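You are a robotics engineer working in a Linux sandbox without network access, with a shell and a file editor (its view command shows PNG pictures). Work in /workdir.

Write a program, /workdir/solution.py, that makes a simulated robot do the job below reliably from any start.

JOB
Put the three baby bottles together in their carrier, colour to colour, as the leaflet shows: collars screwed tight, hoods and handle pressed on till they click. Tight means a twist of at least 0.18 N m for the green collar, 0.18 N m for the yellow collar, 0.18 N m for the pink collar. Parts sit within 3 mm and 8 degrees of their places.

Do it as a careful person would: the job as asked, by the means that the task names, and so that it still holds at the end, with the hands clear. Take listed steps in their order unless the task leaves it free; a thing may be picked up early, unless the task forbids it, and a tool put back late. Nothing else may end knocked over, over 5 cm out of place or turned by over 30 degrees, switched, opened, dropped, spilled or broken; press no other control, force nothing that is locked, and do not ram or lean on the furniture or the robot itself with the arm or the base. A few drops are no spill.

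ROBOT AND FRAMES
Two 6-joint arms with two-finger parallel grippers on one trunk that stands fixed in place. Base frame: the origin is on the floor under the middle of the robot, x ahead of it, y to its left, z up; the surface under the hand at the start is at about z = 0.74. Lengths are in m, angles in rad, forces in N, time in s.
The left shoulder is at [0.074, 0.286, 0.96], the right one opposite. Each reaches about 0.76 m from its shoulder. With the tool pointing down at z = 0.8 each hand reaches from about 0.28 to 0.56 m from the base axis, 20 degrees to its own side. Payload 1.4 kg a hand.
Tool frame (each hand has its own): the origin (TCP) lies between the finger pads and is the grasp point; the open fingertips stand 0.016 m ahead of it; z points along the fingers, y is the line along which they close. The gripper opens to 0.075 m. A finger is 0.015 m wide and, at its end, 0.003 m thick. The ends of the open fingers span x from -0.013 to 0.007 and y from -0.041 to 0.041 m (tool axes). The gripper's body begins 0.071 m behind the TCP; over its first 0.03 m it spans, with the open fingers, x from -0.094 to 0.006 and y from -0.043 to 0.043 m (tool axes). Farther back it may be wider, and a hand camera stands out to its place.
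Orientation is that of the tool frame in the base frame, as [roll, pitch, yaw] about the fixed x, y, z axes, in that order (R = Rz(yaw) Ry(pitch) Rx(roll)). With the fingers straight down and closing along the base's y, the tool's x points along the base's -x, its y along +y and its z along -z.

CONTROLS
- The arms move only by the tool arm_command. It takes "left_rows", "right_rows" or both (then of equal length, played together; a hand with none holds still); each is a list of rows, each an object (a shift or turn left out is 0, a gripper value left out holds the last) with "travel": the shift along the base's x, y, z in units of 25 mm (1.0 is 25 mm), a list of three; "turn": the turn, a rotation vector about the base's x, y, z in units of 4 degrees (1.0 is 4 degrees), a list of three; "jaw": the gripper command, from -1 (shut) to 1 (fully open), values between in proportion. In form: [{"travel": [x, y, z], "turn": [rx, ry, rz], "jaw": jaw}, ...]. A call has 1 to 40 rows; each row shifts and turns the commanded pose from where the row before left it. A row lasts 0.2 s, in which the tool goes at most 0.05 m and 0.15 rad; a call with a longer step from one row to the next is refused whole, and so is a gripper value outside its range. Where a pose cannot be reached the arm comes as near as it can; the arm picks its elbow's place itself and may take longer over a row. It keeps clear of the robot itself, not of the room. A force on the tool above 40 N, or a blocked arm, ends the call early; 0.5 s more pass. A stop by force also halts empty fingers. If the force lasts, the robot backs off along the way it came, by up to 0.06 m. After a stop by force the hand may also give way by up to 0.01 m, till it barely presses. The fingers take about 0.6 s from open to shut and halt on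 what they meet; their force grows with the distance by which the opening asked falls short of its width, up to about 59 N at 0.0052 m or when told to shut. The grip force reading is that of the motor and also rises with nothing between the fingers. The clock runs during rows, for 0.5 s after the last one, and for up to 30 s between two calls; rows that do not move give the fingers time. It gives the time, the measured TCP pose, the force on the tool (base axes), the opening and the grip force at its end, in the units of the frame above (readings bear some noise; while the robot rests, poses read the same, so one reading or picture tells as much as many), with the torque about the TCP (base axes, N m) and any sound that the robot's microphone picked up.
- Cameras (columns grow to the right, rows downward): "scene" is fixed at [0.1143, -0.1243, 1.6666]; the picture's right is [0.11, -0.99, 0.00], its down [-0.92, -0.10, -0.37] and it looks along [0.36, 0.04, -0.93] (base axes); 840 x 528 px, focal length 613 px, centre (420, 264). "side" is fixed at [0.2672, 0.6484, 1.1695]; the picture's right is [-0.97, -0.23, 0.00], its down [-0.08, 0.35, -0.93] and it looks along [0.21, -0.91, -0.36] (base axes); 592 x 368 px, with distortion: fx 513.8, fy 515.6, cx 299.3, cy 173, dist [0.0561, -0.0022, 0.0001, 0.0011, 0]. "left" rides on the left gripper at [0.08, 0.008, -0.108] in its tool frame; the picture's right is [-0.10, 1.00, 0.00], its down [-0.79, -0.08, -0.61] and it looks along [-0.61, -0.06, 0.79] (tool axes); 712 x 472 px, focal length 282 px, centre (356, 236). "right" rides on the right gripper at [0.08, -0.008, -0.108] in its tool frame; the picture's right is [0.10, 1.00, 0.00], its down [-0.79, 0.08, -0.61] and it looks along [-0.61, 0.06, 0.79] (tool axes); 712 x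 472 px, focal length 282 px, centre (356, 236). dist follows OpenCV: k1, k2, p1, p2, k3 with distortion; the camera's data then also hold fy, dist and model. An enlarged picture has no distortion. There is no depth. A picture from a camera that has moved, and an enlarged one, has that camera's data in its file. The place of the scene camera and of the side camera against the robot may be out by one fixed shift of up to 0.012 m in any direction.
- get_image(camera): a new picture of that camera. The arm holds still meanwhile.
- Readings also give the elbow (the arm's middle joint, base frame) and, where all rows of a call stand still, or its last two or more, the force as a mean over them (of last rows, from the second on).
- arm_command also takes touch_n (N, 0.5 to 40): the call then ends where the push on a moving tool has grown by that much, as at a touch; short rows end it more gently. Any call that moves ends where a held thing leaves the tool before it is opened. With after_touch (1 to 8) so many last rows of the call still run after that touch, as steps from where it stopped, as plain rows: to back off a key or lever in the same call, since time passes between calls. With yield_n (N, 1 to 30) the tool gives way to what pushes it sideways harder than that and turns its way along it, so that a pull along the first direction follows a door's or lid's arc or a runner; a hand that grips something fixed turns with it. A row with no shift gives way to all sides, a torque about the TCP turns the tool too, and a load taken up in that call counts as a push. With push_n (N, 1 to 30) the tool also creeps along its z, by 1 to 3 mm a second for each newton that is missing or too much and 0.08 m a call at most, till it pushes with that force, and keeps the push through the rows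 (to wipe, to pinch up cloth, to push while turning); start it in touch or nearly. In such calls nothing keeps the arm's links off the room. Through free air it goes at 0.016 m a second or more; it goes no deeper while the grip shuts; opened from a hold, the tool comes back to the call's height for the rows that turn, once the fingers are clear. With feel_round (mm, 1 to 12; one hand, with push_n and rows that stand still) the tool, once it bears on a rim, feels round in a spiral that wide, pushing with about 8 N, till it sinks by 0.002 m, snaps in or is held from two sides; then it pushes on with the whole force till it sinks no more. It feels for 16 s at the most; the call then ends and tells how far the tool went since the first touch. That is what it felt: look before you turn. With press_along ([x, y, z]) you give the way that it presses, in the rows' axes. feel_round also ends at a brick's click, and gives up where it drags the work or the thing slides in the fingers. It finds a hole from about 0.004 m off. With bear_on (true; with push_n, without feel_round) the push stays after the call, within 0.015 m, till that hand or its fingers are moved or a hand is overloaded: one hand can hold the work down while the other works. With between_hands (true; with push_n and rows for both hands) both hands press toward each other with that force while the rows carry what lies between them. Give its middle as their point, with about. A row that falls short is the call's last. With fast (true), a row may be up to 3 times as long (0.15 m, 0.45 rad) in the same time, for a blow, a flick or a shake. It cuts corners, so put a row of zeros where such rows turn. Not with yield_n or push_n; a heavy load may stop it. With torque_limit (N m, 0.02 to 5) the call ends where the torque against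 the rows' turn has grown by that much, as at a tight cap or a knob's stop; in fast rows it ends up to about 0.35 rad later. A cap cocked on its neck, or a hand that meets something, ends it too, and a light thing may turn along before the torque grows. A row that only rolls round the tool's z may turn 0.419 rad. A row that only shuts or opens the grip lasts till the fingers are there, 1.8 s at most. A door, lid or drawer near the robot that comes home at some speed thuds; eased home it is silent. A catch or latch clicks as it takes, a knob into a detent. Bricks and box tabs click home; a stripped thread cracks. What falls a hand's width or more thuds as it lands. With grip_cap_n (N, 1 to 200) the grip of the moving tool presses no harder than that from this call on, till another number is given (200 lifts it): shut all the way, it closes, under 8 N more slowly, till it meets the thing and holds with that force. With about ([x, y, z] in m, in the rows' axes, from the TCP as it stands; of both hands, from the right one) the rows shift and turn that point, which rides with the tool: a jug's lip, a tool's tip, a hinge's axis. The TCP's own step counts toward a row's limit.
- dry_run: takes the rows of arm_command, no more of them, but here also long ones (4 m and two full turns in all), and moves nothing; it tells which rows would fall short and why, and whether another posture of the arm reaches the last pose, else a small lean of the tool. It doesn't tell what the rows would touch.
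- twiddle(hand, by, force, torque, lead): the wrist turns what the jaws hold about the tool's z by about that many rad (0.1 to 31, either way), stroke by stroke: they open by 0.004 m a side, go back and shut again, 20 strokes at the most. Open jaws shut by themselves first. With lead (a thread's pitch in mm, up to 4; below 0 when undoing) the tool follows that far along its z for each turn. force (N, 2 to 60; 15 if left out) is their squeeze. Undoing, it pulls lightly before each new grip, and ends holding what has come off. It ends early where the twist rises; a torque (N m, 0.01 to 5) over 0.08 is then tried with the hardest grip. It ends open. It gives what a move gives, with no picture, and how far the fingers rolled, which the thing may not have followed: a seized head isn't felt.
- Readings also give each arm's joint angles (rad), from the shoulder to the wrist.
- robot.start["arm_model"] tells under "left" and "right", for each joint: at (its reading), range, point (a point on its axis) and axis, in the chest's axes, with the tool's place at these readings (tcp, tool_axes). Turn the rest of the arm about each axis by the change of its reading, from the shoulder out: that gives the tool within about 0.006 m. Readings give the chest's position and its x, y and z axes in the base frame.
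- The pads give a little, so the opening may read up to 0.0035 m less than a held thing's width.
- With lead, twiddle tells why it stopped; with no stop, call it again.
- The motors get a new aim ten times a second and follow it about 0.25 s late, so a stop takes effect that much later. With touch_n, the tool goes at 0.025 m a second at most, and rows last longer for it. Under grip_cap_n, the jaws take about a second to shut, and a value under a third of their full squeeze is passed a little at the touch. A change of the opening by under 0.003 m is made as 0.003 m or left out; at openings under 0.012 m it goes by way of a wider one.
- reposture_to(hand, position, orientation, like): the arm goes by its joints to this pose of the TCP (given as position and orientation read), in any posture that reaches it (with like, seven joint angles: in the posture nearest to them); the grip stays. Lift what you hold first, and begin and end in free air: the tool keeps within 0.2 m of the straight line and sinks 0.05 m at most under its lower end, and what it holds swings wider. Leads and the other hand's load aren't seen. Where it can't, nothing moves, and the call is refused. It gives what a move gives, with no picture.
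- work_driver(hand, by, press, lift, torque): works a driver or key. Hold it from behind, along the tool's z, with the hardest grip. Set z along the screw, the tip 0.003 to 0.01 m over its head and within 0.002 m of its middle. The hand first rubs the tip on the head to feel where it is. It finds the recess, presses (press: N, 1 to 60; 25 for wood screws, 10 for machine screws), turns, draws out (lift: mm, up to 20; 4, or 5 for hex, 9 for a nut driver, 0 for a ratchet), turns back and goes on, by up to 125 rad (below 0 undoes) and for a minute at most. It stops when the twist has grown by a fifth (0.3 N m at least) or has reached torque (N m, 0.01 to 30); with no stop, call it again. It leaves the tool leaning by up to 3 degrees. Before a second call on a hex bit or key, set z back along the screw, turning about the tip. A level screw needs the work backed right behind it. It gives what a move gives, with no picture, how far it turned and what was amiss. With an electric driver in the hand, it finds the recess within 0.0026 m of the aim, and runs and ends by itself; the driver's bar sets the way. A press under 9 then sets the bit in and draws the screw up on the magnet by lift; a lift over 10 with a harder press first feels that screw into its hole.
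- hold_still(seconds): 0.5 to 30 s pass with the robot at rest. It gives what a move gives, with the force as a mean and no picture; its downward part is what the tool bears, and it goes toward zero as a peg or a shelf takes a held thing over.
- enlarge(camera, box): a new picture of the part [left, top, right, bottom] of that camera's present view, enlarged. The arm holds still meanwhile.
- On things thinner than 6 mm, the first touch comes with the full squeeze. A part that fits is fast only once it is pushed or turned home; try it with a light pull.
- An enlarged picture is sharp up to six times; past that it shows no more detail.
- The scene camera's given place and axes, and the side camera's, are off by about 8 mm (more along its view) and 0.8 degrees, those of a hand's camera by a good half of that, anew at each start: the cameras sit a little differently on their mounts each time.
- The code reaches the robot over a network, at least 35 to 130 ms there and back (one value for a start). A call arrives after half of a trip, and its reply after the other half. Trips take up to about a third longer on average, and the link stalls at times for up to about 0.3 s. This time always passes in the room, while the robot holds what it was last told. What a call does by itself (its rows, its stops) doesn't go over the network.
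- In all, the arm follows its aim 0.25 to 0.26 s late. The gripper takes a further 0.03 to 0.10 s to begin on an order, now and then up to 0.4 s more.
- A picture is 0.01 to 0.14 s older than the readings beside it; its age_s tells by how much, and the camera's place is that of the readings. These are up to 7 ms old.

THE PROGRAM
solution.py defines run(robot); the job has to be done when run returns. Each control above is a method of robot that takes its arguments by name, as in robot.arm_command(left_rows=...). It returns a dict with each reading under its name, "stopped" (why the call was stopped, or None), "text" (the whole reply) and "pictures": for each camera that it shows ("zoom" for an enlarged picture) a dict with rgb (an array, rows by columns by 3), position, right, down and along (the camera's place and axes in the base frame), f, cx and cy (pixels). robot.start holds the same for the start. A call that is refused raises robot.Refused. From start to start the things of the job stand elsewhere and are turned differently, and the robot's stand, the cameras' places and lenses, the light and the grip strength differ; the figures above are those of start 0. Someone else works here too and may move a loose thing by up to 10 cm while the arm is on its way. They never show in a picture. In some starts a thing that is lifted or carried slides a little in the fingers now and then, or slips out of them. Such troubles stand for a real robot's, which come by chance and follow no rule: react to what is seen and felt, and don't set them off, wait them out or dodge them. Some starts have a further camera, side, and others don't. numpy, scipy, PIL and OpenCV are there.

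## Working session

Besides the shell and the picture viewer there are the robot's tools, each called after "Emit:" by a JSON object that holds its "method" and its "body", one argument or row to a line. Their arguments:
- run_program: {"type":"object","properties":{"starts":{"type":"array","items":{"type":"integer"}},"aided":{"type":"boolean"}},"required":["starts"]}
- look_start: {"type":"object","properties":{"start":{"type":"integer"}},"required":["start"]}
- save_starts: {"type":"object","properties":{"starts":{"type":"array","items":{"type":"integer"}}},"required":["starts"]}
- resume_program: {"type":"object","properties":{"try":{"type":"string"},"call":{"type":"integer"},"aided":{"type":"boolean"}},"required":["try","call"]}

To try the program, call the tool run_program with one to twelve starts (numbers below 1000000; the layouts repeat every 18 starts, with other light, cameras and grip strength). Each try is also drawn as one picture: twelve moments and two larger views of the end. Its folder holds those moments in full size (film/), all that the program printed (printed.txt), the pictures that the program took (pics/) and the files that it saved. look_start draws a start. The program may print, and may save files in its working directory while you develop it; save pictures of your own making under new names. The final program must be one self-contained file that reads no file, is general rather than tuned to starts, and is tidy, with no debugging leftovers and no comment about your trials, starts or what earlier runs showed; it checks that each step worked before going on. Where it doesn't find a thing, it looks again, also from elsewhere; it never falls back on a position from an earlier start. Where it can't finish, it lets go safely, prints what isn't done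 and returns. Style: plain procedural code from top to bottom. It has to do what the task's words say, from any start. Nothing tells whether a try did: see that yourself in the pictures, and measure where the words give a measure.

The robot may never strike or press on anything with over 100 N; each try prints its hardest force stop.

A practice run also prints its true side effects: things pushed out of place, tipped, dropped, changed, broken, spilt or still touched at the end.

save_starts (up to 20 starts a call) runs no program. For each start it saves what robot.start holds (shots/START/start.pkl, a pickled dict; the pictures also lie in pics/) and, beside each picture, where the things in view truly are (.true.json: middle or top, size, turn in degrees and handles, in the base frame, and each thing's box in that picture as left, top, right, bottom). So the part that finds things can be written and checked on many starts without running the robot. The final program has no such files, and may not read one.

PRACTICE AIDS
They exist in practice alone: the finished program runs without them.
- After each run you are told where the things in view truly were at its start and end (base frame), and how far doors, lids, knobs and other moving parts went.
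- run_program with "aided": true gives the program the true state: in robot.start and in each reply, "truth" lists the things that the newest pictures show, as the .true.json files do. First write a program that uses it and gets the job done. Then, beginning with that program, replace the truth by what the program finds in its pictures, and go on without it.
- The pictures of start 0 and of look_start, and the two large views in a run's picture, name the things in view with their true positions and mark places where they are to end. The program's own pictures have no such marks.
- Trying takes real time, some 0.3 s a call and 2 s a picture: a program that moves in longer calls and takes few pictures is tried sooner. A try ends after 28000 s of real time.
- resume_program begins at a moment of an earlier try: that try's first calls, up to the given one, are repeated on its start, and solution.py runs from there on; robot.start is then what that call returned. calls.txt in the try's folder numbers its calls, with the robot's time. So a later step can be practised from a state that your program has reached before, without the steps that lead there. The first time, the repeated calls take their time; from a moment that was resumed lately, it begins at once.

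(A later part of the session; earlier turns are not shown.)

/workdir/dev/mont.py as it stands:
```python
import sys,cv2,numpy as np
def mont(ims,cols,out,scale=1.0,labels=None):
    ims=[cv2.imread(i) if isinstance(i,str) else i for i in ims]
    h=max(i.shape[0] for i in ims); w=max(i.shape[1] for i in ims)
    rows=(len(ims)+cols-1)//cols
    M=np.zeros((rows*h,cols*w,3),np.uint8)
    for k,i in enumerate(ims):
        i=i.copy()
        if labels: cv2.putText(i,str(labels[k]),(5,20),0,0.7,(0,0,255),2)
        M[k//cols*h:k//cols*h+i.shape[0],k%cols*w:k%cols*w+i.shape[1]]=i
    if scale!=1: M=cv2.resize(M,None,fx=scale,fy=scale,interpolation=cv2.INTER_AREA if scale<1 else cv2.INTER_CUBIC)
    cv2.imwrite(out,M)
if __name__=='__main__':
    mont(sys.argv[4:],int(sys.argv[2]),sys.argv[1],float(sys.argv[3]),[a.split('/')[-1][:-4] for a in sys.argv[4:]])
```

Emit:
{"method": "run_program", "body": {
  "starts": [41,42,43,46,47,48,49,50,51,52],
  "aided": true
}}

```text
start 41: the program ran to its end; ended at 1567 s after 1057 calls; force stops 0; side effects: none; picture: runs/047_start41/film.png
truly, at the start (base frame, m): bottle carrier middle [0.487, 0.12, 0.753], turned -88.0 degrees; green baby bottle middle [0.417, 0.304, 0.796], turned -82.0 degrees; vent insert middle [0.367, 0.105, 0.749], turned -21.0 degrees; bottle teat middle [0.276, 0.133, 0.758], turned 163.0 degrees; yellow baby bottle middle [0.276, 0.054, 0.796], turned 105.0 degrees; vent insert middle [0.238, -0.199, 0.749], turned 172.0 degrees; bottle teat middle [0.377, 0.006, 0.758], turned -56.0 degrees; pink baby bottle middle [0.533, 0.316, 0.796], turned -49.0 degrees; vent insert middle [0.247, -0.109, 0.749], turned 66.0 degrees; bottle teat middle [0.261, 0.2, 0.758],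 turned -53.0 degrees; green collar middle [0.301, 0.302, 0.749], turned 28.0 degrees; green hood middle [0.554, -0.06, 0.763], turned 124.0 degrees; yellow collar middle [0.376, 0.177, 0.749], turned 49.0 degrees; yellow hood middle [0.366, -0.093, 0.763], turned 70.0 degrees; pink collar middle [0.223, 0.298, 0.749], turned -152.0 degrees; pink hood middle [0.487, -0.146, 0.763], turned 154.0 degrees
truly, at the end (base frame, m): bottle carrier middle [0.485, 0.12, 0.753], turned -88.0 degrees; green baby bottle middle [0.462, 0.196, 0.803], turned -20.0 degrees; vent insert middle [0.47, 0.043, 0.857], turned 71.0 degrees; bottle teat middle [0.462, 0.196, 0.879], turned 22.0 degrees; yellow baby bottle middle [0.465, 0.119, 0.803], turned -92.0 degrees; vent insert middle [0.466, 0.119, 0.857], turned -62.0 degrees; bottle teat middle [0.466, 0.119, 0.879], turned 56.0 degrees; pink baby bottle middle [0.469, 0.043, 0.803], turned -24.0 degrees; vent insert middle [0.462, 0.196, 0.857], turned -102.0 degrees; bottle teat middle [0.47, 0.043, 0.879], turned -68.0 degrees; green collar middle [0.462, 0.196, 0.858], turned 34.0 degrees; green hood middle [0.462, 0.196, 0.882], turned 167.0 degrees; yellow collar middle [0.465, 0.119, 0.858], turned 88.0 degrees; yellow hood middle [0.465, 0.119, 0.882], turned 88.0 degrees; pink collar middle [0.469, 0.043, 0.858], turned -137.0 degrees; pink hood middle [0.469, 0.043, 0.882], turned -161.0 degrees
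All three bottles are put together in the carrier.
real 2521s calls 1057 cpu 192 rss 241

start 42: the program ran to its end; ended at 2335 s after 1363 calls; force stops 1, the hardest at 40 N; side effects: none; picture: runs/047_start42/film.png
truly, at the start (base frame, m): bottle carrier middle [0.611, -0.124, 0.753], turned -91.0 degrees; green baby bottle middle [0.471, 0.063, 0.796], turned 66.0 degrees; vent insert middle [0.445, -0.292, 0.749], turned -98.0 degrees; bottle teat middle [0.344, -0.066, 0.758], turned 52.0 degrees; yellow baby bottle middle [0.392, 0.077, 0.796], turned 9.0 degrees; vent insert middle [0.339, -0.248, 0.749], turned 130.0 degrees; bottle teat middle [0.554, 0.041, 0.758], turned -103.0 degrees; pink baby bottle middle [0.648, 0.106, 0.796], turned 137.0 degrees; vent insert middle [0.312, -0.357, 0.749], turned 114.0 degrees; bottle teat middle [0.338, -0.148, 0.758], turned -72.0 degrees; green collar middle [0.419, -0.114, 0.749], turned 6.0 degrees; green hood middle [0.689, -0.319, 0.763], turned 38.0 degrees; yellow collar middle [0.416, -0.041, 0.749], turned 91.0 degrees; yellow hood middle [0.589, -0.343, 0.763], turned 27.0 degrees; pink collar middle [0.501, -0.089, 0.749], turned -149.0 degrees; pink hood middle [0.426, -0.203, 0.763], turned -147.0 degrees
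truly, at the end (base frame, m): bottle carrier middle [0.609, -0.125, 0.753], turned -91.0 degrees; green baby bottle middle [0.59, -0.048, 0.803], turned 180.0 degrees; vent insert middle [0.508, -0.006, 0.762], turned 103.0 degrees; bottle teat middle [0.589, -0.125, 0.879], turned -1.0 degrees; yellow baby bottle middle [0.588, -0.125, 0.803], turned 63.0 degrees; vent insert middle [0.59, -0.048, 0.857], turned -12.0 degrees; bottle teat middle [0.591, -0.048, 0.879], turned -33.0 degrees; pink baby bottle middle [0.455, -0.018, 0.765], turned -78.0 degrees; vent insert middle [0.589, -0.125, 0.857], turned -180.0 degrees; bottle teat middle [0.53, -0.002, 0.761], turned -81.0 degrees; green collar middle [0.59, -0.048, 0.858], turned 36.0 degrees; green hood middle [0.59, -0.048, 0.882], turned 56.0 degrees; yellow collar middle [0.588, -0.125, 0.858], turned 117.0 degrees; yellow hood middle [0.588, -0.125, 0.882], turned 52.0 degrees; pink collar middle [0.509, -0.006, 0.763], turned -84.0 degrees; pink hood middle [0.533, -0.001, 0.762], turned -73.0 degrees
c234 BALK amber teat right 0.97 None
c234 NOT HELD amber teat 0.0289 10.30 0.97
c236 FORGET amber teat [0.551 0.042 0.74 ]
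c996 NOT OVER True 0.71 0.30
c1003 NOT OVER True 0.85 0.36
c1010 NOT OVER True 0.73 0.10
c1027 FORGET pink hood [ 0.5   -0.002  0.745]
c1074 NO ROUTE left [0.495 0.097 1.   ] (1, np.float64(0.18500279344232934)) None
c1074 NO ROUTE right [ 0.495 -0.097  1.   ] (1, np.float64(0.18500279344232934)) None
c1129 NO ROUTE left [0.495 0.097 1.   ] (1, np.float64(0.18493456470001296)) None
c1129 NO ROUTE right [ 0.495 -0.097  1.   ] (1, np.float64(0.18493456470001296)) None
c1140 TROUBLE Traceback (most recent call last):
  File "/workdir/src/i_steps.py", line 444, in attempt
    step()
    ~~~~^^
  File "/workdir/src/i_steps.py", line 454, in assemble
    if not advance():
  
Stopped: not found: pink hood
c1185 NO ROUTE left [0.495 0.097 1.   ] (1, np.float64(0.18693748455451684)) None
c1185 NO ROUTE right [ 0.495 -0.097  1.   ] (1, np.float64(0.18693748455451684)) None
c1240 NO ROUTE left [0.495 0.097 1.   ] (1, np.float64(0.18538245437753123)) None
c1240 NO ROUTE right [ 0.495 -0.097  1.   ] (1, np.float64(0.18538245437753123)) None
c1251 TROUBLE Traceback (most recent call last):
  File "/workdir/src/i_steps.py", line 444, in attempt
    step()
    ~~~~^^
  File "/workdir/src/i_steps.py", line 454, in assemble
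    if not advance():
  
Stopped: not found: pink hood
c1296 NO ROUTE left [0.495 0.097 1.   ] (1, np.float64(0.18468053887386454)) None
c1296 NO ROUTE right [ 0.495 -0.097  1.   ] (1, np.float64(0.18468053887386454)) None
c1351 NO ROUTE left [0.495 0.097 1.   ] (1, np.float64(0.1857476336444556)) None
c1351 NO ROUTE right [ 0.495 -0.097  1.   ] (1, np.float64(0.1857476336444556)) None
c1362 TROUBLE Traceback (most recent call last):
  File "/workdir/src/i_steps.py", line 444, in attempt
    step()
    ~~~~^^
  File "/workdir/src/i_steps.py", line 454, in assemble
    if not advance():
  
Stopped: not found: pink hood
Not done: pink hood, white handle
real 3446s calls 1363 cpu 559 rss 241

start 43: the program ran to its end; ended at 1699 s after 1143 calls; force stops 0; side effects: none; picture: runs/047_start43/film.png
truly, at the start (base frame, m): bottle carrier middle [0.482, -0.053, 0.753], turned -88.0 degrees; green baby bottle middle [0.487, 0.158, 0.796], turned 23.0 degrees; vent insert middle [0.376, -0.046, 0.749], turned -2.0 degrees; bottle teat middle [0.35, 0.033, 0.758], turned 102.0 degrees; yellow baby bottle middle [0.316, 0.112, 0.796], turned 124.0 degrees; vent insert middle [0.288, -0.284, 0.749], turned 139.0 degrees; bottle teat middle [0.243, 0.146, 0.758], turned 3.0 degrees; pink baby bottle middle [0.571, 0.138, 0.796], turned -83.0 degrees; vent insert middle [0.223, -0.232, 0.749], turned -171.0 degrees; bottle teat middle [0.284, -0.006, 0.758], turned -106.0 degrees; green collar middle [0.586, -0.173, 0.749], turned 170.0 degrees; green hood middle [0.57, -0.264, 0.763], turned -15.0 degrees; yellow collar middle [0.292, -0.177, 0.749], turned -174.0 degrees; yellow hood middle [0.48, -0.272, 0.763], turned -55.0 degrees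; pink collar middle [0.295, -0.079, 0.749], turned -144.0 degrees; pink hood middle [0.356, -0.298, 0.763], turned 83.0 degrees
truly, at the end (base frame, m): bottle carrier middle [0.478, -0.054, 0.753], turned -87.0 degrees; green baby bottle middle [0.454, 0.021, 0.803], turned 70.0 degrees; bottle teat middle [0.458, -0.055, 0.879], turned 177.0 degrees; yellow baby bottle middle [0.458, -0.055, 0.803], turned -115.0 degrees; vent insert middle [0.454, 0.021, 0.857], turned -78.0 degrees; bottle teat middle [0.461, -0.132, 0.879], turned -60.0 degrees; pink baby bottle middle [0.461, -0.132, 0.803], turned -46.0 degrees; vent insert middle [0.458, -0.055, 0.857], turned 36.0 degrees; bottle teat middle [0.454, 0.021, 0.879], turned -4.0 degrees; green collar middle [0.454, 0.021, 0.858], turned -51.0 degrees; green hood middle [0.454, 0.021, 0.882], turned 11.0 degrees; yellow collar middle [0.458, -0.055, 0.858], turned -78.0 degrees; yellow hood middle [0.458, -0.055, 0.882], turned 13.0 degrees; pink collar middle [0.461, -0.132, 0.858], turned -103.0 degrees; pink hood middle [0.461, -0.132, 0.882], turned 177.0 degrees; carrier handle middle [0.513, -0.053, 0.835], turned 42.0 degrees
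c277 BALK blue vent left 0.99 None
c285 BALK blue vent left 0.96 None
c294 BALK blue vent right 0.97 None
c297 BALK blue vent left 0.97 None
c299 BALK blue vent right 0.97 None
c301 BALK blue vent left 0.97 None
All three bottles are put together in the carrier.
real 2586s calls 1143 cpu 202 rss 241

start 46: the program ran to its end; ended at 3036 s after 1792 calls; force stops 0; side effects: none; picture: runs/047_start46/film.png
truly, at the start (base frame, m): bottle carrier middle [0.584, -0.011, 0.753], turned -88.0 degrees; green baby bottle middle [0.527, 0.159, 0.796], turned 83.0 degrees; vent insert middle [0.453, -0.111, 0.749], turned -17.0 degrees; bottle teat middle [0.51, 0.232, 0.758], turned -42.0 degrees; yellow baby bottle middle [0.346, 0.16, 0.796], turned -157.0 degrees; vent insert middle [0.524, -0.17, 0.749], turned -134.0 degrees; bottle teat middle [0.435, 0.186, 0.758], turned -14.0 degrees; pink baby bottle middle [0.7, -0.019, 0.796], turned 6.0 degrees; vent insert middle [0.322, -0.061, 0.749], turned 89.0 degrees; bottle teat middle [0.632, 0.152, 0.758], turned -156.0 degrees; green collar middle [0.448, -0.025, 0.749], turned 6.0 degrees; green hood middle [0.616, -0.175, 0.763], turned 90.0 degrees; yellow collar middle [0.373, 0.037, 0.749], turned -91.0 degrees; yellow hood middle [0.703, -0.129, 0.763], turned -8.0 degrees; pink collar middle [0.466, 0.053, 0.749], turned 67.0 degrees; pink hood middle [0.384, -0.16, 0.763], turned -43.0 degrees
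truly, at the end (base frame, m): bottle carrier middle [0.586, -0.013, 0.753], turned -86.0 degrees; green baby bottle middle [0.437, 0.072, 0.765], turned 146.0 degrees; vent insert middle [0.397, 0.035, 0.762], turned -48.0 degrees; bottle teat middle [0.566, -0.015, 0.879], turned -171.0 degrees; yellow baby bottle middle [0.566, -0.014, 0.803], turned -70.0 degrees; vent insert middle [0.59, -0.096, 0.859], turned -55.0 degrees; bottle teat middle [0.381, 0.02, 0.761], turned 129.0 degrees; pink baby bottle middle [0.58, -0.093, 0.807], turned 93.0 degrees; vent insert middle [0.566, -0.014, 0.857], turned -34.0 degrees; bottle teat middle [0.595, -0.098, 0.881], turned -124.0 degrees; green collar middle [0.396, 0.035, 0.762], turned -48.0 degrees; green hood middle [0.378, 0.018, 0.762], turned -48.0 degrees; yellow collar middle [0.566, -0.014, 0.858], turned 0.0 degrees; yellow hood middle [0.703, -0.129, 0.763], turned -8.0 degrees; pink collar middle [0.59, -0.096, 0.86], turned 161.0 degrees; pink hood middle [0.596, -0.097, 0.885], turned 17.0 degrees
bo0.87/111 bo0.06/69 bo0.26/164 ca0.68/277 ho0.04/121 ho0.77/69]
c1616 MOVED yellow hood [ 0.699 -0.125  0.74 ] [ 0.703 -0.124  0.74 ] [v575 right bo0.93/158 bo0.05/146 bo0.12/172 ha0.95/306 ca0.52/323 ho0.03/93 ho0.96/68]
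c1617 NO ROUTE left [0.495 0.097 1.   ] (1, np.float64(0.18458212304553265)) None
c1617 NO ROUTE right [ 0.495 -0.097  1.   ] (1, np.float64(0.18458212304553265)) None
c1633 MOVED yellow hood [ 0.703 -0.124  0.74 ] [ 0.706 -0.127  0.74 ] [v579 scene bo0.23/150 bo0.08/195 bo0.10/138 ho0.03/92 ca0.35/305]
c1668 MOVED yellow hood [ 0.706 -0.127  0.74 ] [ 0.702 -0.124  0.74 ] [v586 right bo0.87/158 bo0.04/163 bo0.09/171 ha0.95/310 ca0.54/325 ho0.04/93 ho0.88/58]
c1669 NO ROUTE left [0.495 0.097 1.   ] (1, np.float64(0.19025915895076093)) None
c1669 NO ROUTE right [ 0.495 -0.097  1.   ] (1, np.float64(0.19025915895076093)) None
c1680 TROUBLE Traceback (most recent call last):
  File "/workdir/src/i_steps.py", line 444, in attempt
    step()
    ~~~~^^
  File "/workdir/src/i_steps.py", line 454, in assemble
    if not advance():
  
Stopped: not found: green hood
c1685 MOVED yellow hood [ 0.702 -0.125  0.74 ] [ 0.706 -0.127  0.74 ] [v590 scene bo0.19/150 bo0.09/195 bo0.10/138 ho0.03/92 ca0.33/305]
c1723 MOVED yellow hood [ 0.706 -0.127  0.74 ] [ 0.703 -0.124  0.74 ] [v599 right bo0.94/162 bo0.05/148 bo0.13/170 ha0.95/304 ca0.52/328 ho0.05/93 ho0.89/53]
c1724 NO ROUTE left [0.495 0.097 1.   ] (1, np.float64(0.18580008228817688)) None
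c1724 NO ROUTE right [ 0.495 -0.097  1.   ] (1, np.float64(0.18580008228817688)) None
c1740 MOVED yellow hood [ 0.703 -0.124  0.74 ] [ 0.706 -0.127  0.74 ] [v603 scene bo0.23/149 bo0.09/195 bo0.11/138 ho0.03/92 ca0.37/305]
c1763 MOVED yellow hood [ 0.705 -0.128  0.74 ] [ 0.699 -0.125  0.74 ] [v608 right bo0.85/112 bo0.07/74 bo0.24/164 ca0.65/284 ho0.03/125 ho0.75/71]
c1775 MOVED yellow hood [ 0.698 -0.125  0.74 ] [ 0.703 -0.124  0.74 ] [v611 right bo0.95/160 bo0.05/164 bo0.11/170 ha0.95/306 ca0.50/324 ho0.04/92 ho0.91/54]
c1776 NO ROUTE left [0.495 0.097 1.   ] (1, np.float64(0.18559571135980765)) None
c1776 NO ROUTE right [ 0.495 -0.097  1.   ] (1, np.float64(0.18559571135980765)) None
c1791 TROUBLE Traceback (most recent call last):
  File "/workdir/src/i_steps.py", line 444, in attempt
    step()
    ~~~~^^
  File "/workdir/src/i_steps.py", line 454, in assemble
    if not advance():
  
Stopped: not found: green hood
Not done: green hood, yellow hood, pink hood, white handle
real 4378s calls 1792 cpu 729 rss 254

start 47: the program ran to its end; ended at 1442 s after 941 calls; force stops 0; side effects: none; picture: runs/047_start47/film.png
truly, at the start (base frame, m): bottle carrier middle [0.532, 0.045, 0.753], turned -90.0 degrees; green baby bottle middle [0.5, 0.276, 0.796], turned -96.0 degrees; vent insert middle [0.302, 0.138, 0.749], turned -38.0 degrees; bottle teat middle [0.439, 0.193, 0.758], turned 82.0 degrees; yellow baby bottle middle [0.32, 0.248, 0.796], turned -153.0 degrees; vent insert middle [0.421, -0.055, 0.749], turned -110.0 degrees; bottle teat middle [0.322, -0.003, 0.758], turned -69.0 degrees; pink baby bottle middle [0.595, 0.276, 0.796], turned -106.0 degrees; vent insert middle [0.5, -0.131, 0.749], turned 41.0 degrees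; bottle teat middle [0.375, 0.155, 0.758], turned 119.0 degrees; green collar middle [0.425, 0.021, 0.749], turned -160.0 degrees; green hood middle [0.641, 0.055, 0.763], turned 129.0 degrees; yellow collar middle [0.498, 0.211, 0.749], turned 90.0 degrees; yellow hood middle [0.581, -0.197, 0.763], turned -155.0 degrees; pink collar middle [0.298, -0.146, 0.749], turned 8.0 degrees; pink hood middle [0.389, -0.179, 0.763], turned 114.0 degrees
truly, at the end (base frame, m): bottle carrier middle [0.532, 0.044, 0.753], turned -90.0 degrees; green baby bottle middle [0.512, 0.12, 0.803], turned -33.0 degrees; vent insert middle [0.511, 0.045, 0.857], turned -42.0 degrees; bottle teat middle [0.513, 0.12, 0.879], turned 110.0 degrees; yellow baby bottle middle [0.511, 0.045, 0.803], turned -70.0 degrees; vent insert middle [0.512, 0.12, 0.857], turned 22.0 degrees; bottle teat middle [0.512, 0.045, 0.879], turned 39.0 degrees; pink baby bottle middle [0.511, -0.032, 0.803], turned -52.0 degrees; vent insert middle [0.512, -0.032, 0.857], turned -167.0 degrees; bottle teat middle [0.512, -0.032, 0.879], turned 163.0 degrees; green collar middle [0.512, 0.12, 0.858], turned -73.0 degrees; green hood middle [0.512, 0.12, 0.882], turned 140.0 degrees; yellow collar middle [0.511, 0.045, 0.858], turned 112.0 degrees; yellow hood middle [0.511, 0.045, 0.882], turned -151.0 degrees; pink collar middle [0.511, -0.032, 0.858], turned 175.0 degrees; pink hood middle [0.511, -0.032, 0.882], turned 135.0 degrees
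All three bottles are put together in the carrier.
real 2269s calls 941 cpu 186 rss 241

start 48: the program ran to its end; ended at 1549 s after 1014 calls; force stops 0; side effects: none; picture: runs/047_start48/film.png
truly, at the start (base frame, m): bottle carrier middle [0.532, 0.095, 0.753], turned -90.0 degrees; green baby bottle middle [0.486, 0.289, 0.796], turned 51.0 degrees; vent insert middle [0.292, 0.033, 0.749], turned 46.0 degrees; bottle teat middle [0.307, 0.32, 0.758], turned 141.0 degrees; yellow baby bottle middle [0.382, 0.308, 0.796], turned -166.0 degrees; vent insert middle [0.366, 0.112, 0.749], turned -50.0 degrees; bottle teat middle [0.353, -0.059, 0.758], turned 155.0 degrees; pink baby bottle middle [0.638, 0.233, 0.796], turned 159.0 degrees; vent insert middle [0.444, -0.089, 0.749], turned 91.0 degrees; bottle teat middle [0.321, 0.238, 0.758], turned -22.0 degrees; green collar middle [0.376, 0.01, 0.749], turned -106.0 degrees; green hood middle [0.639, 0.145, 0.763], turned 7.0 degrees; yellow collar middle [0.391, 0.186, 0.749], turned -148.0 degrees; yellow hood middle [0.649, 0.015, 0.763], turned -113.0 degrees; pink collar middle [0.6, 0.325, 0.749], turned 97.0 degrees; pink hood middle [0.622, -0.147, 0.763], turned 111.0 degrees
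truly, at the end (base frame, m): bottle carrier middle [0.532, 0.095, 0.753], turned -90.0 degrees; green baby bottle middle [0.512, 0.171, 0.803], turned 128.0 degrees; vent insert middle [0.512, 0.019, 0.857], turned 66.0 degrees; bottle teat middle [0.512, 0.171, 0.879], turned -105.0 degrees; yellow baby bottle middle [0.512, 0.096, 0.803], turned -164.0 degrees; vent insert middle [0.512, 0.096, 0.857], turned 60.0 degrees; bottle teat middle [0.513, 0.019, 0.879], turned -120.0 degrees; pink baby bottle middle [0.512, 0.019, 0.803], turned -123.0 degrees; vent insert middle [0.512, 0.171, 0.857], turned -112.0 degrees; bottle teat middle [0.513, 0.096, 0.879], turned 71.0 degrees; green collar middle [0.512, 0.171, 0.858], turned 12.0 degrees; green hood middle [0.512, 0.171, 0.882], turned 26.0 degrees; yellow collar middle [0.512, 0.096, 0.858], turned -62.0 degrees; yellow hood middle [0.512, 0.096, 0.882], turned -139.0 degrees; pink collar middle [0.512, 0.019, 0.858], turned 99.0 degrees; pink hood middle [0.512, 0.019, 0.882], turned -179.0 degrees
c149 MOVED blue vent [0.366 0.11  0.74 ] [0.432 0.09  0.74 ] [v52 right ]
c307 ASKEW amber teat 6.0 2.9 13.0 0.85 TRUE [0.509, 0.087] z0.859 y-161.0 t13
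c317 BALK amber teat right 0.96 None
c317 NOT HELD amber teat 0.0304 4.40 0.96
c319 FORGET amber teat [0.321 0.236 0.74 ]
All three bottles are put together in the carrier.
real 2400s calls 1014 cpu 202 rss 241

start 49: the program ran to its end; ended at 2127 s after 1366 calls; force stops 0; side effects: none; picture: runs/047_start49/film.png
truly, at the start (base frame, m): bottle carrier middle [0.58, 0.055, 0.753], turned 92.0 degrees; green baby bottle middle [0.494, 0.229, 0.796], turned 27.0 degrees; vent insert middle [0.325, -0.006, 0.749], turned -49.0 degrees; bottle teat middle [0.291, 0.147, 0.758], turned 46.0 degrees; yellow baby bottle middle [0.401, 0.144, 0.796], turned -153.0 degrees; vent insert middle [0.501, -0.153, 0.749], turned 23.0 degrees; bottle teat middle [0.336, 0.226, 0.758], turned -60.0 degrees; pink baby bottle middle [0.618, 0.218, 0.796], turned 169.0 degrees; vent insert middle [0.355, -0.188, 0.749], turned -5.0 degrees; bottle teat middle [0.409, 0.244, 0.758], turned -62.0 degrees; green collar middle [0.418, 0.066, 0.749], turned -90.0 degrees; green hood middle [0.471, -0.065, 0.763], turned -162.0 degrees; yellow collar middle [0.344, -0.089, 0.749], turned -170.0 degrees; yellow hood middle [0.291, -0.221, 0.763], turned 108.0 degrees; pink collar middle [0.478, 0.148, 0.749], turned 69.0 degrees; pink hood middle [0.432, -0.146, 0.763], turned -34.0 degrees
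truly, at the end (base frame, m): bottle carrier middle [0.605, 0.065, 0.753], turned 96.0 degrees; green baby bottle middle [0.631, -0.009, 0.803], turned 158.0 degrees; vent insert middle [0.617, 0.143, 0.857], turned 135.0 degrees; bottle teat middle [0.632, -0.009, 0.879], turned -13.0 degrees; yellow baby bottle middle [0.625, 0.067, 0.803], turned -1.0 degrees; bottle teat middle [0.626, 0.068, 0.879], turned -47.0 degrees; pink baby bottle middle [0.616, 0.143, 0.803], turned -130.0 degrees; vent insert middle [0.625, 0.068, 0.857], turned -112.0 degrees; bottle teat middle [0.617, 0.143, 0.879], turned -120.0 degrees; green collar middle [0.631, -0.009, 0.858], turned 32.0 degrees; green hood middle [0.631, -0.009, 0.882], turned -164.0 degrees; yellow collar middle [0.625, 0.067, 0.858], turned 51.0 degrees; yellow hood middle [0.625, 0.067, 0.882], turned -138.0 degrees; pink collar middle [0.616, 0.143, 0.858], turned 137.0 degrees; pink hood middle [0.616, 0.143, 0.882], turned -39.0 degrees; carrier handle middle [0.57, 0.062, 0.835], turned -105.0 degrees
c276 BALK blue vent right 0.0000 None
c410 BALK amber teat right 0.90 None
c410 NOT HELD amber teat 0.0298 5.50 0.90
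c412 FORGET amber teat [0.336 0.232 0.74 ]
c417 MOVED green collar [0.417 0.071 0.74 ] [ 0.421 -0.006  0.74 ] [v127 scene ]
c649 FORGET yellow collar [0.421 0.08  0.744]
c665 BALK amber teat left 0.94 None
c665 NOT HELD amber teat 0.0000 29.10 0.94
c667 FORGET amber teat [0.598 0.06  0.861]
c777 BALK yellow collar left 0.96 None
c900 NOT OVER True 0.86 0.09
c907 NOT OVER True 0.89 0.0693
c914 NOT OVER True 0.85 0.0644
c924 FORGET yellow bottle [ 0.342 -0.085  0.745]
c929 MOVED white carrier [0.578 0.058 0.74 ] [0.602 0.07  0.74 ] [v320 scene bo0.19/170 bo0.12/158]
All three bottles are put together in the carrier.
real 3220s calls 1366 cpu 245 rss 241

start 50: the program ran to its end; ended at 1669 s after 1119 calls; force stops 0; side effects: none; picture: runs/047_start50/film.png
truly, at the start (base frame, m): bottle carrier middle [0.482, 0.045, 0.753], turned -90.0 degrees; green baby bottle middle [0.507, 0.219, 0.796], turned -77.0 degrees; vent insert middle [0.314, 0.021, 0.749], turned 17.0 degrees; bottle teat middle [0.299, 0.11, 0.758], turned 38.0 degrees; yellow baby bottle middle [0.42, 0.273, 0.796], turned -113.0 degrees; vent insert middle [0.217, 0.057, 0.749], turned 160.0 degrees; bottle teat middle [0.285, 0.287, 0.758], turned 87.0 degrees; pink baby bottle middle [0.295, 0.196, 0.796], turned -144.0 degrees; vent insert middle [0.414, -0.161, 0.749], turned -56.0 degrees; bottle teat middle [0.38, 0.104, 0.758], turned 17.0 degrees; green collar middle [0.366, -0.057, 0.749], turned 76.0 degrees; green hood middle [0.51, -0.124, 0.763], turned 103.0 degrees; yellow collar middle [0.376, 0.173, 0.749], turned 90.0 degrees; yellow hood middle [0.306, -0.174, 0.763], turned 180.0 degrees; pink collar middle [0.584, 0.127, 0.749], turned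 86.0 degrees; pink hood middle [0.279, -0.042, 0.763], turned -74.0 degrees
truly, at the end (base frame, m): bottle carrier middle [0.481, 0.045, 0.753], turned -89.0 degrees; green baby bottle middle [0.46, 0.121, 0.803], turned 5.0 degrees; vent insert middle [0.463, -0.03, 0.857], turned 23.0 degrees; bottle teat middle [0.463, -0.03, 0.879], turned 98.0 degrees; yellow baby bottle middle [0.462, 0.045, 0.803], turned 127.0 degrees; vent insert middle [0.461, 0.121, 0.857], turned -23.0 degrees; bottle teat middle [0.461, 0.122, 0.879], turned 53.0 degrees; pink baby bottle middle [0.462, -0.03, 0.803], turned -64.0 degrees; vent insert middle [0.462, 0.045, 0.857], turned -65.0 degrees; bottle teat middle [0.462, 0.045, 0.879], turned 28.0 degrees; green collar middle [0.46, 0.121, 0.858], turned 152.0 degrees; green hood middle [0.46, 0.121, 0.882], turned 159.0 degrees; yellow collar middle [0.462, 0.045, 0.858], turned -15.0 degrees; yellow hood middle [0.462, 0.045, 0.882], turned -130.0 degrees; pink collar middle [0.462, -0.03, 0.858], turned 163.0 degrees; pink hood middle [0.462, -0.03, 0.882], turned -56.0 degrees
c589 NO ROUTE right [ 0.301 -0.073  1.083] (20, np.float64(0.6019785025226442)) None
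c589 NOT TIGHT TRUE [0.333, 0.048] z1.067 y-176.0 t77
c647 NO ROUTE right [ 0.301 -0.077  1.08 ] (20, np.float64(0.627773586480687)) None
c647 NOT TIGHT TRUE [0.333, 0.045] z1.064 y-179.0 t76
All three bottles are put together in the carrier.
real 2736s calls 1119 cpu 224 rss 241

start 51: the program ran to its end; ended at 1652 s after 1098 calls; force stops 0; side effects: none; picture: runs/047_start51/film.png
truly, at the start (base frame, m): bottle carrier middle [0.554, -0.137, 0.753], turned -94.0 degrees; green baby bottle middle [0.571, 0.045, 0.796], turned 56.0 degrees; vent insert middle [0.349, 0.064, 0.749], turned 101.0 degrees; bottle teat middle [0.452, -0.037, 0.758], turned -140.0 degrees; yellow baby bottle middle [0.471, 0.085, 0.796], turned -94.0 degrees; vent insert middle [0.467, -0.303, 0.749], turned 71.0 degrees; bottle teat middle [0.392, -0.043, 0.758], turned 4.0 degrees; pink baby bottle middle [0.661, 0.036, 0.796], turned -116.0 degrees; vent insert middle [0.34, -0.17, 0.749], turned -32.0 degrees; bottle teat middle [0.386, 0.146, 0.758], turned 160.0 degrees; green collar middle [0.661, -0.237, 0.749], turned 15.0 degrees; green hood middle [0.728, -0.334, 0.763], turned -3.0 degrees; yellow collar middle [0.312, -0.022, 0.749], turned 88.0 degrees; yellow hood middle [0.349, -0.107, 0.763], turned 3.0 degrees; pink collar middle [0.426, -0.105, 0.749], turned -164.0 degrees; pink hood middle [0.427, -0.18, 0.763], turned 55.0 degrees
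truly, at the end (base frame, m): bottle carrier middle [0.552, -0.138, 0.753], turned -95.0 degrees; green baby bottle middle [0.539, -0.06, 0.803], turned -132.0 degrees; vent insert middle [0.54, -0.06, 0.857], turned -130.0 degrees; bottle teat middle [0.533, -0.137, 0.879], turned -86.0 degrees; yellow baby bottle middle [0.532, -0.136, 0.803], turned -7.0 degrees; vent insert middle [0.526, -0.212, 0.857], turned -158.0 degrees; bottle teat middle [0.526, -0.212, 0.879], turned -42.0 degrees; pink baby bottle middle [0.526, -0.212, 0.803], turned 24.0 degrees; vent insert middle [0.532, -0.137, 0.857], turned 52.0 degrees; bottle teat middle [0.54, -0.06, 0.879], turned 80.0 degrees; green collar middle [0.539, -0.06, 0.858], turned -144.0 degrees; green hood middle [0.539, -0.06, 0.882], turned -2.0 degrees; yellow collar middle [0.532, -0.136, 0.858], turned 61.0 degrees; yellow hood middle [0.532, -0.136, 0.882], turned -31.0 degrees; pink collar middle [0.526, -0.212, 0.858], turned -130.0 degrees; pink hood middle [0.526, -0.212, 0.882], turned 48.0 degrees
c200 BALK blue vent left 0.0000 None
c622 BALK green bottle left 0.78 None
All three bottles are put together in the carrier.
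real 2583s calls 1098 cpu 194 rss 241

start 52: the program ran to its end; ended at 1706 s after 1179 calls; force stops 0; side effects: none; picture: runs/047_start52/film.png
truly, at the start (base frame, m): bottle carrier middle [0.486, -0.032, 0.753], turned -89.0 degrees; green baby bottle middle [0.585, 0.044, 0.796], turned -80.0 degrees; vent insert middle [0.339, -0.279, 0.749], turned 124.0 degrees; bottle teat middle [0.345, 0.044, 0.758], turned -80.0 degrees; yellow baby bottle middle [0.35, 0.118, 0.796], turned -161.0 degrees; vent insert middle [0.25, 0.194, 0.749], turned -17.0 degrees; bottle teat middle [0.225, 0.133, 0.758], turned -61.0 degrees; pink baby bottle middle [0.441, 0.146, 0.796], turned -99.0 degrees; vent insert middle [0.347, -0.032, 0.749], turned 22.0 degrees; bottle teat middle [0.237, -0.065, 0.758], turned 145.0 degrees; green collar middle [0.449, -0.193, 0.749], turned -101.0 degrees; green hood middle [0.563, -0.304, 0.763], turned -57.0 degrees; yellow collar middle [0.379, -0.113, 0.749], turned 70.0 degrees; yellow hood middle [0.286, -0.139, 0.763], turned 164.0 degrees; pink collar middle [0.545, 0.159, 0.749], turned -64.0 degrees; pink hood middle [0.598, -0.158, 0.763], turned -166.0 degrees
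truly, at the end (base frame, m): bottle carrier middle [0.484, -0.033, 0.753], turned -90.0 degrees; green baby bottle middle [0.464, 0.043, 0.803], turned -19.0 degrees; vent insert middle [0.465, -0.033, 0.857], turned -156.0 degrees; bottle teat middle [0.465, -0.033, 0.879], turned 14.0 degrees; yellow baby bottle middle [0.464, -0.033, 0.803], turned -58.0 degrees; vent insert middle [0.465, -0.109, 0.857], turned 36.0 degrees; bottle teat middle [0.465, -0.109, 0.879], turned -119.0 degrees; pink baby bottle middle [0.465, -0.109, 0.803], turned 17.0 degrees; vent insert middle [0.464, 0.043, 0.857], turned 142.0 degrees; bottle teat middle [0.464, 0.043, 0.879], turned -81.0 degrees; green collar middle [0.464, 0.043, 0.858], turned 5.0 degrees; green hood middle [0.464, 0.043, 0.882], turned -7.0 degrees; yellow collar middle [0.464, -0.033, 0.858], turned -142.0 degrees; yellow hood middle [0.464, -0.033, 0.882], turned -163.0 degrees; pink collar middle [0.465, -0.109, 0.858], turned -32.0 degrees; pink hood middle [0.465, -0.109, 0.882], turned -146.0 degrees
c311 ASKEW amber teat 9.5 1.7 21.0 0.98 TRUE [0.451, 0.035] z0.855 y-132.0 t21
c318 FORGET amber teat [0.458 0.043 0.863]
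c427 FORGET amber teat [ 0.341 -0.018  0.741]
All three bottles are put together in the carrier.
real 2664s calls 1179 cpu 238 rss 241
```

```bash
cd /workdir; ls; wc -l src/*; cat solution.py; cat lg.sh m.sh; ls runs | tail -15
```

```text
dev
lg.sh
m.sh
pics
runs
shots
solution.py
src
src_040
src_047
src_old
start0
view
      0 src/__pycache__
    196 src/a_base.py
    193 src/b_shapes.py
    413 src/c_estimate.py
    153 src/d_motion.py
    110 src/e_room.py
    211 src/f_find.py
    316 src/g_plan.py
    262 src/h_hands.py
    469 src/i_steps.py
   2323 total
import sys; sys.path.insert(0,'/workdir/dev')
import hooks, i_steps
def run(robot): hooks.guarded(i_steps.run,robot)
#!/bin/bash
# lg.sh run [from-call] [to-call] : log without picture lines
f=$(ls -d runs/$1* | head -1)/log.txt
awk -v a=${2:-0} -v b=${3:-99999} '{c=substr($2,2)+0; if(c>=a&&c<=b)print}' $f | grep -v -E "${SKIP:-^[0-9]+s c[0-9]+ t[0-9]+ +(\[v|tried|travel)}" | sed 's/np.float64//g; s/  */ /g' | cut -c1-${W:-170}
#!/bin/bash
# m.sh run cols scale n1 n2 ... : montage of debug pictures
r=$1; c=$2; s=$3; shift 3; f=""
for n in "$@"; do f="$f $(ls runs/$r/v$(printf %03d $n).jpg)"; done
python3 -c "
import sys; sys.path.insert(0,'dev')
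from mont import mont
mont(sys.argv[1:],$c,'view/a.png',$s)" $f
044_start45
045_start37
045_start39
045_start45
046_start2
047_start41
047_start42
047_start43
047_start46
047_start47
047_start48
047_start49
047_start50
047_start51
047_start52wc: src/__pycache__: Is a directory
```

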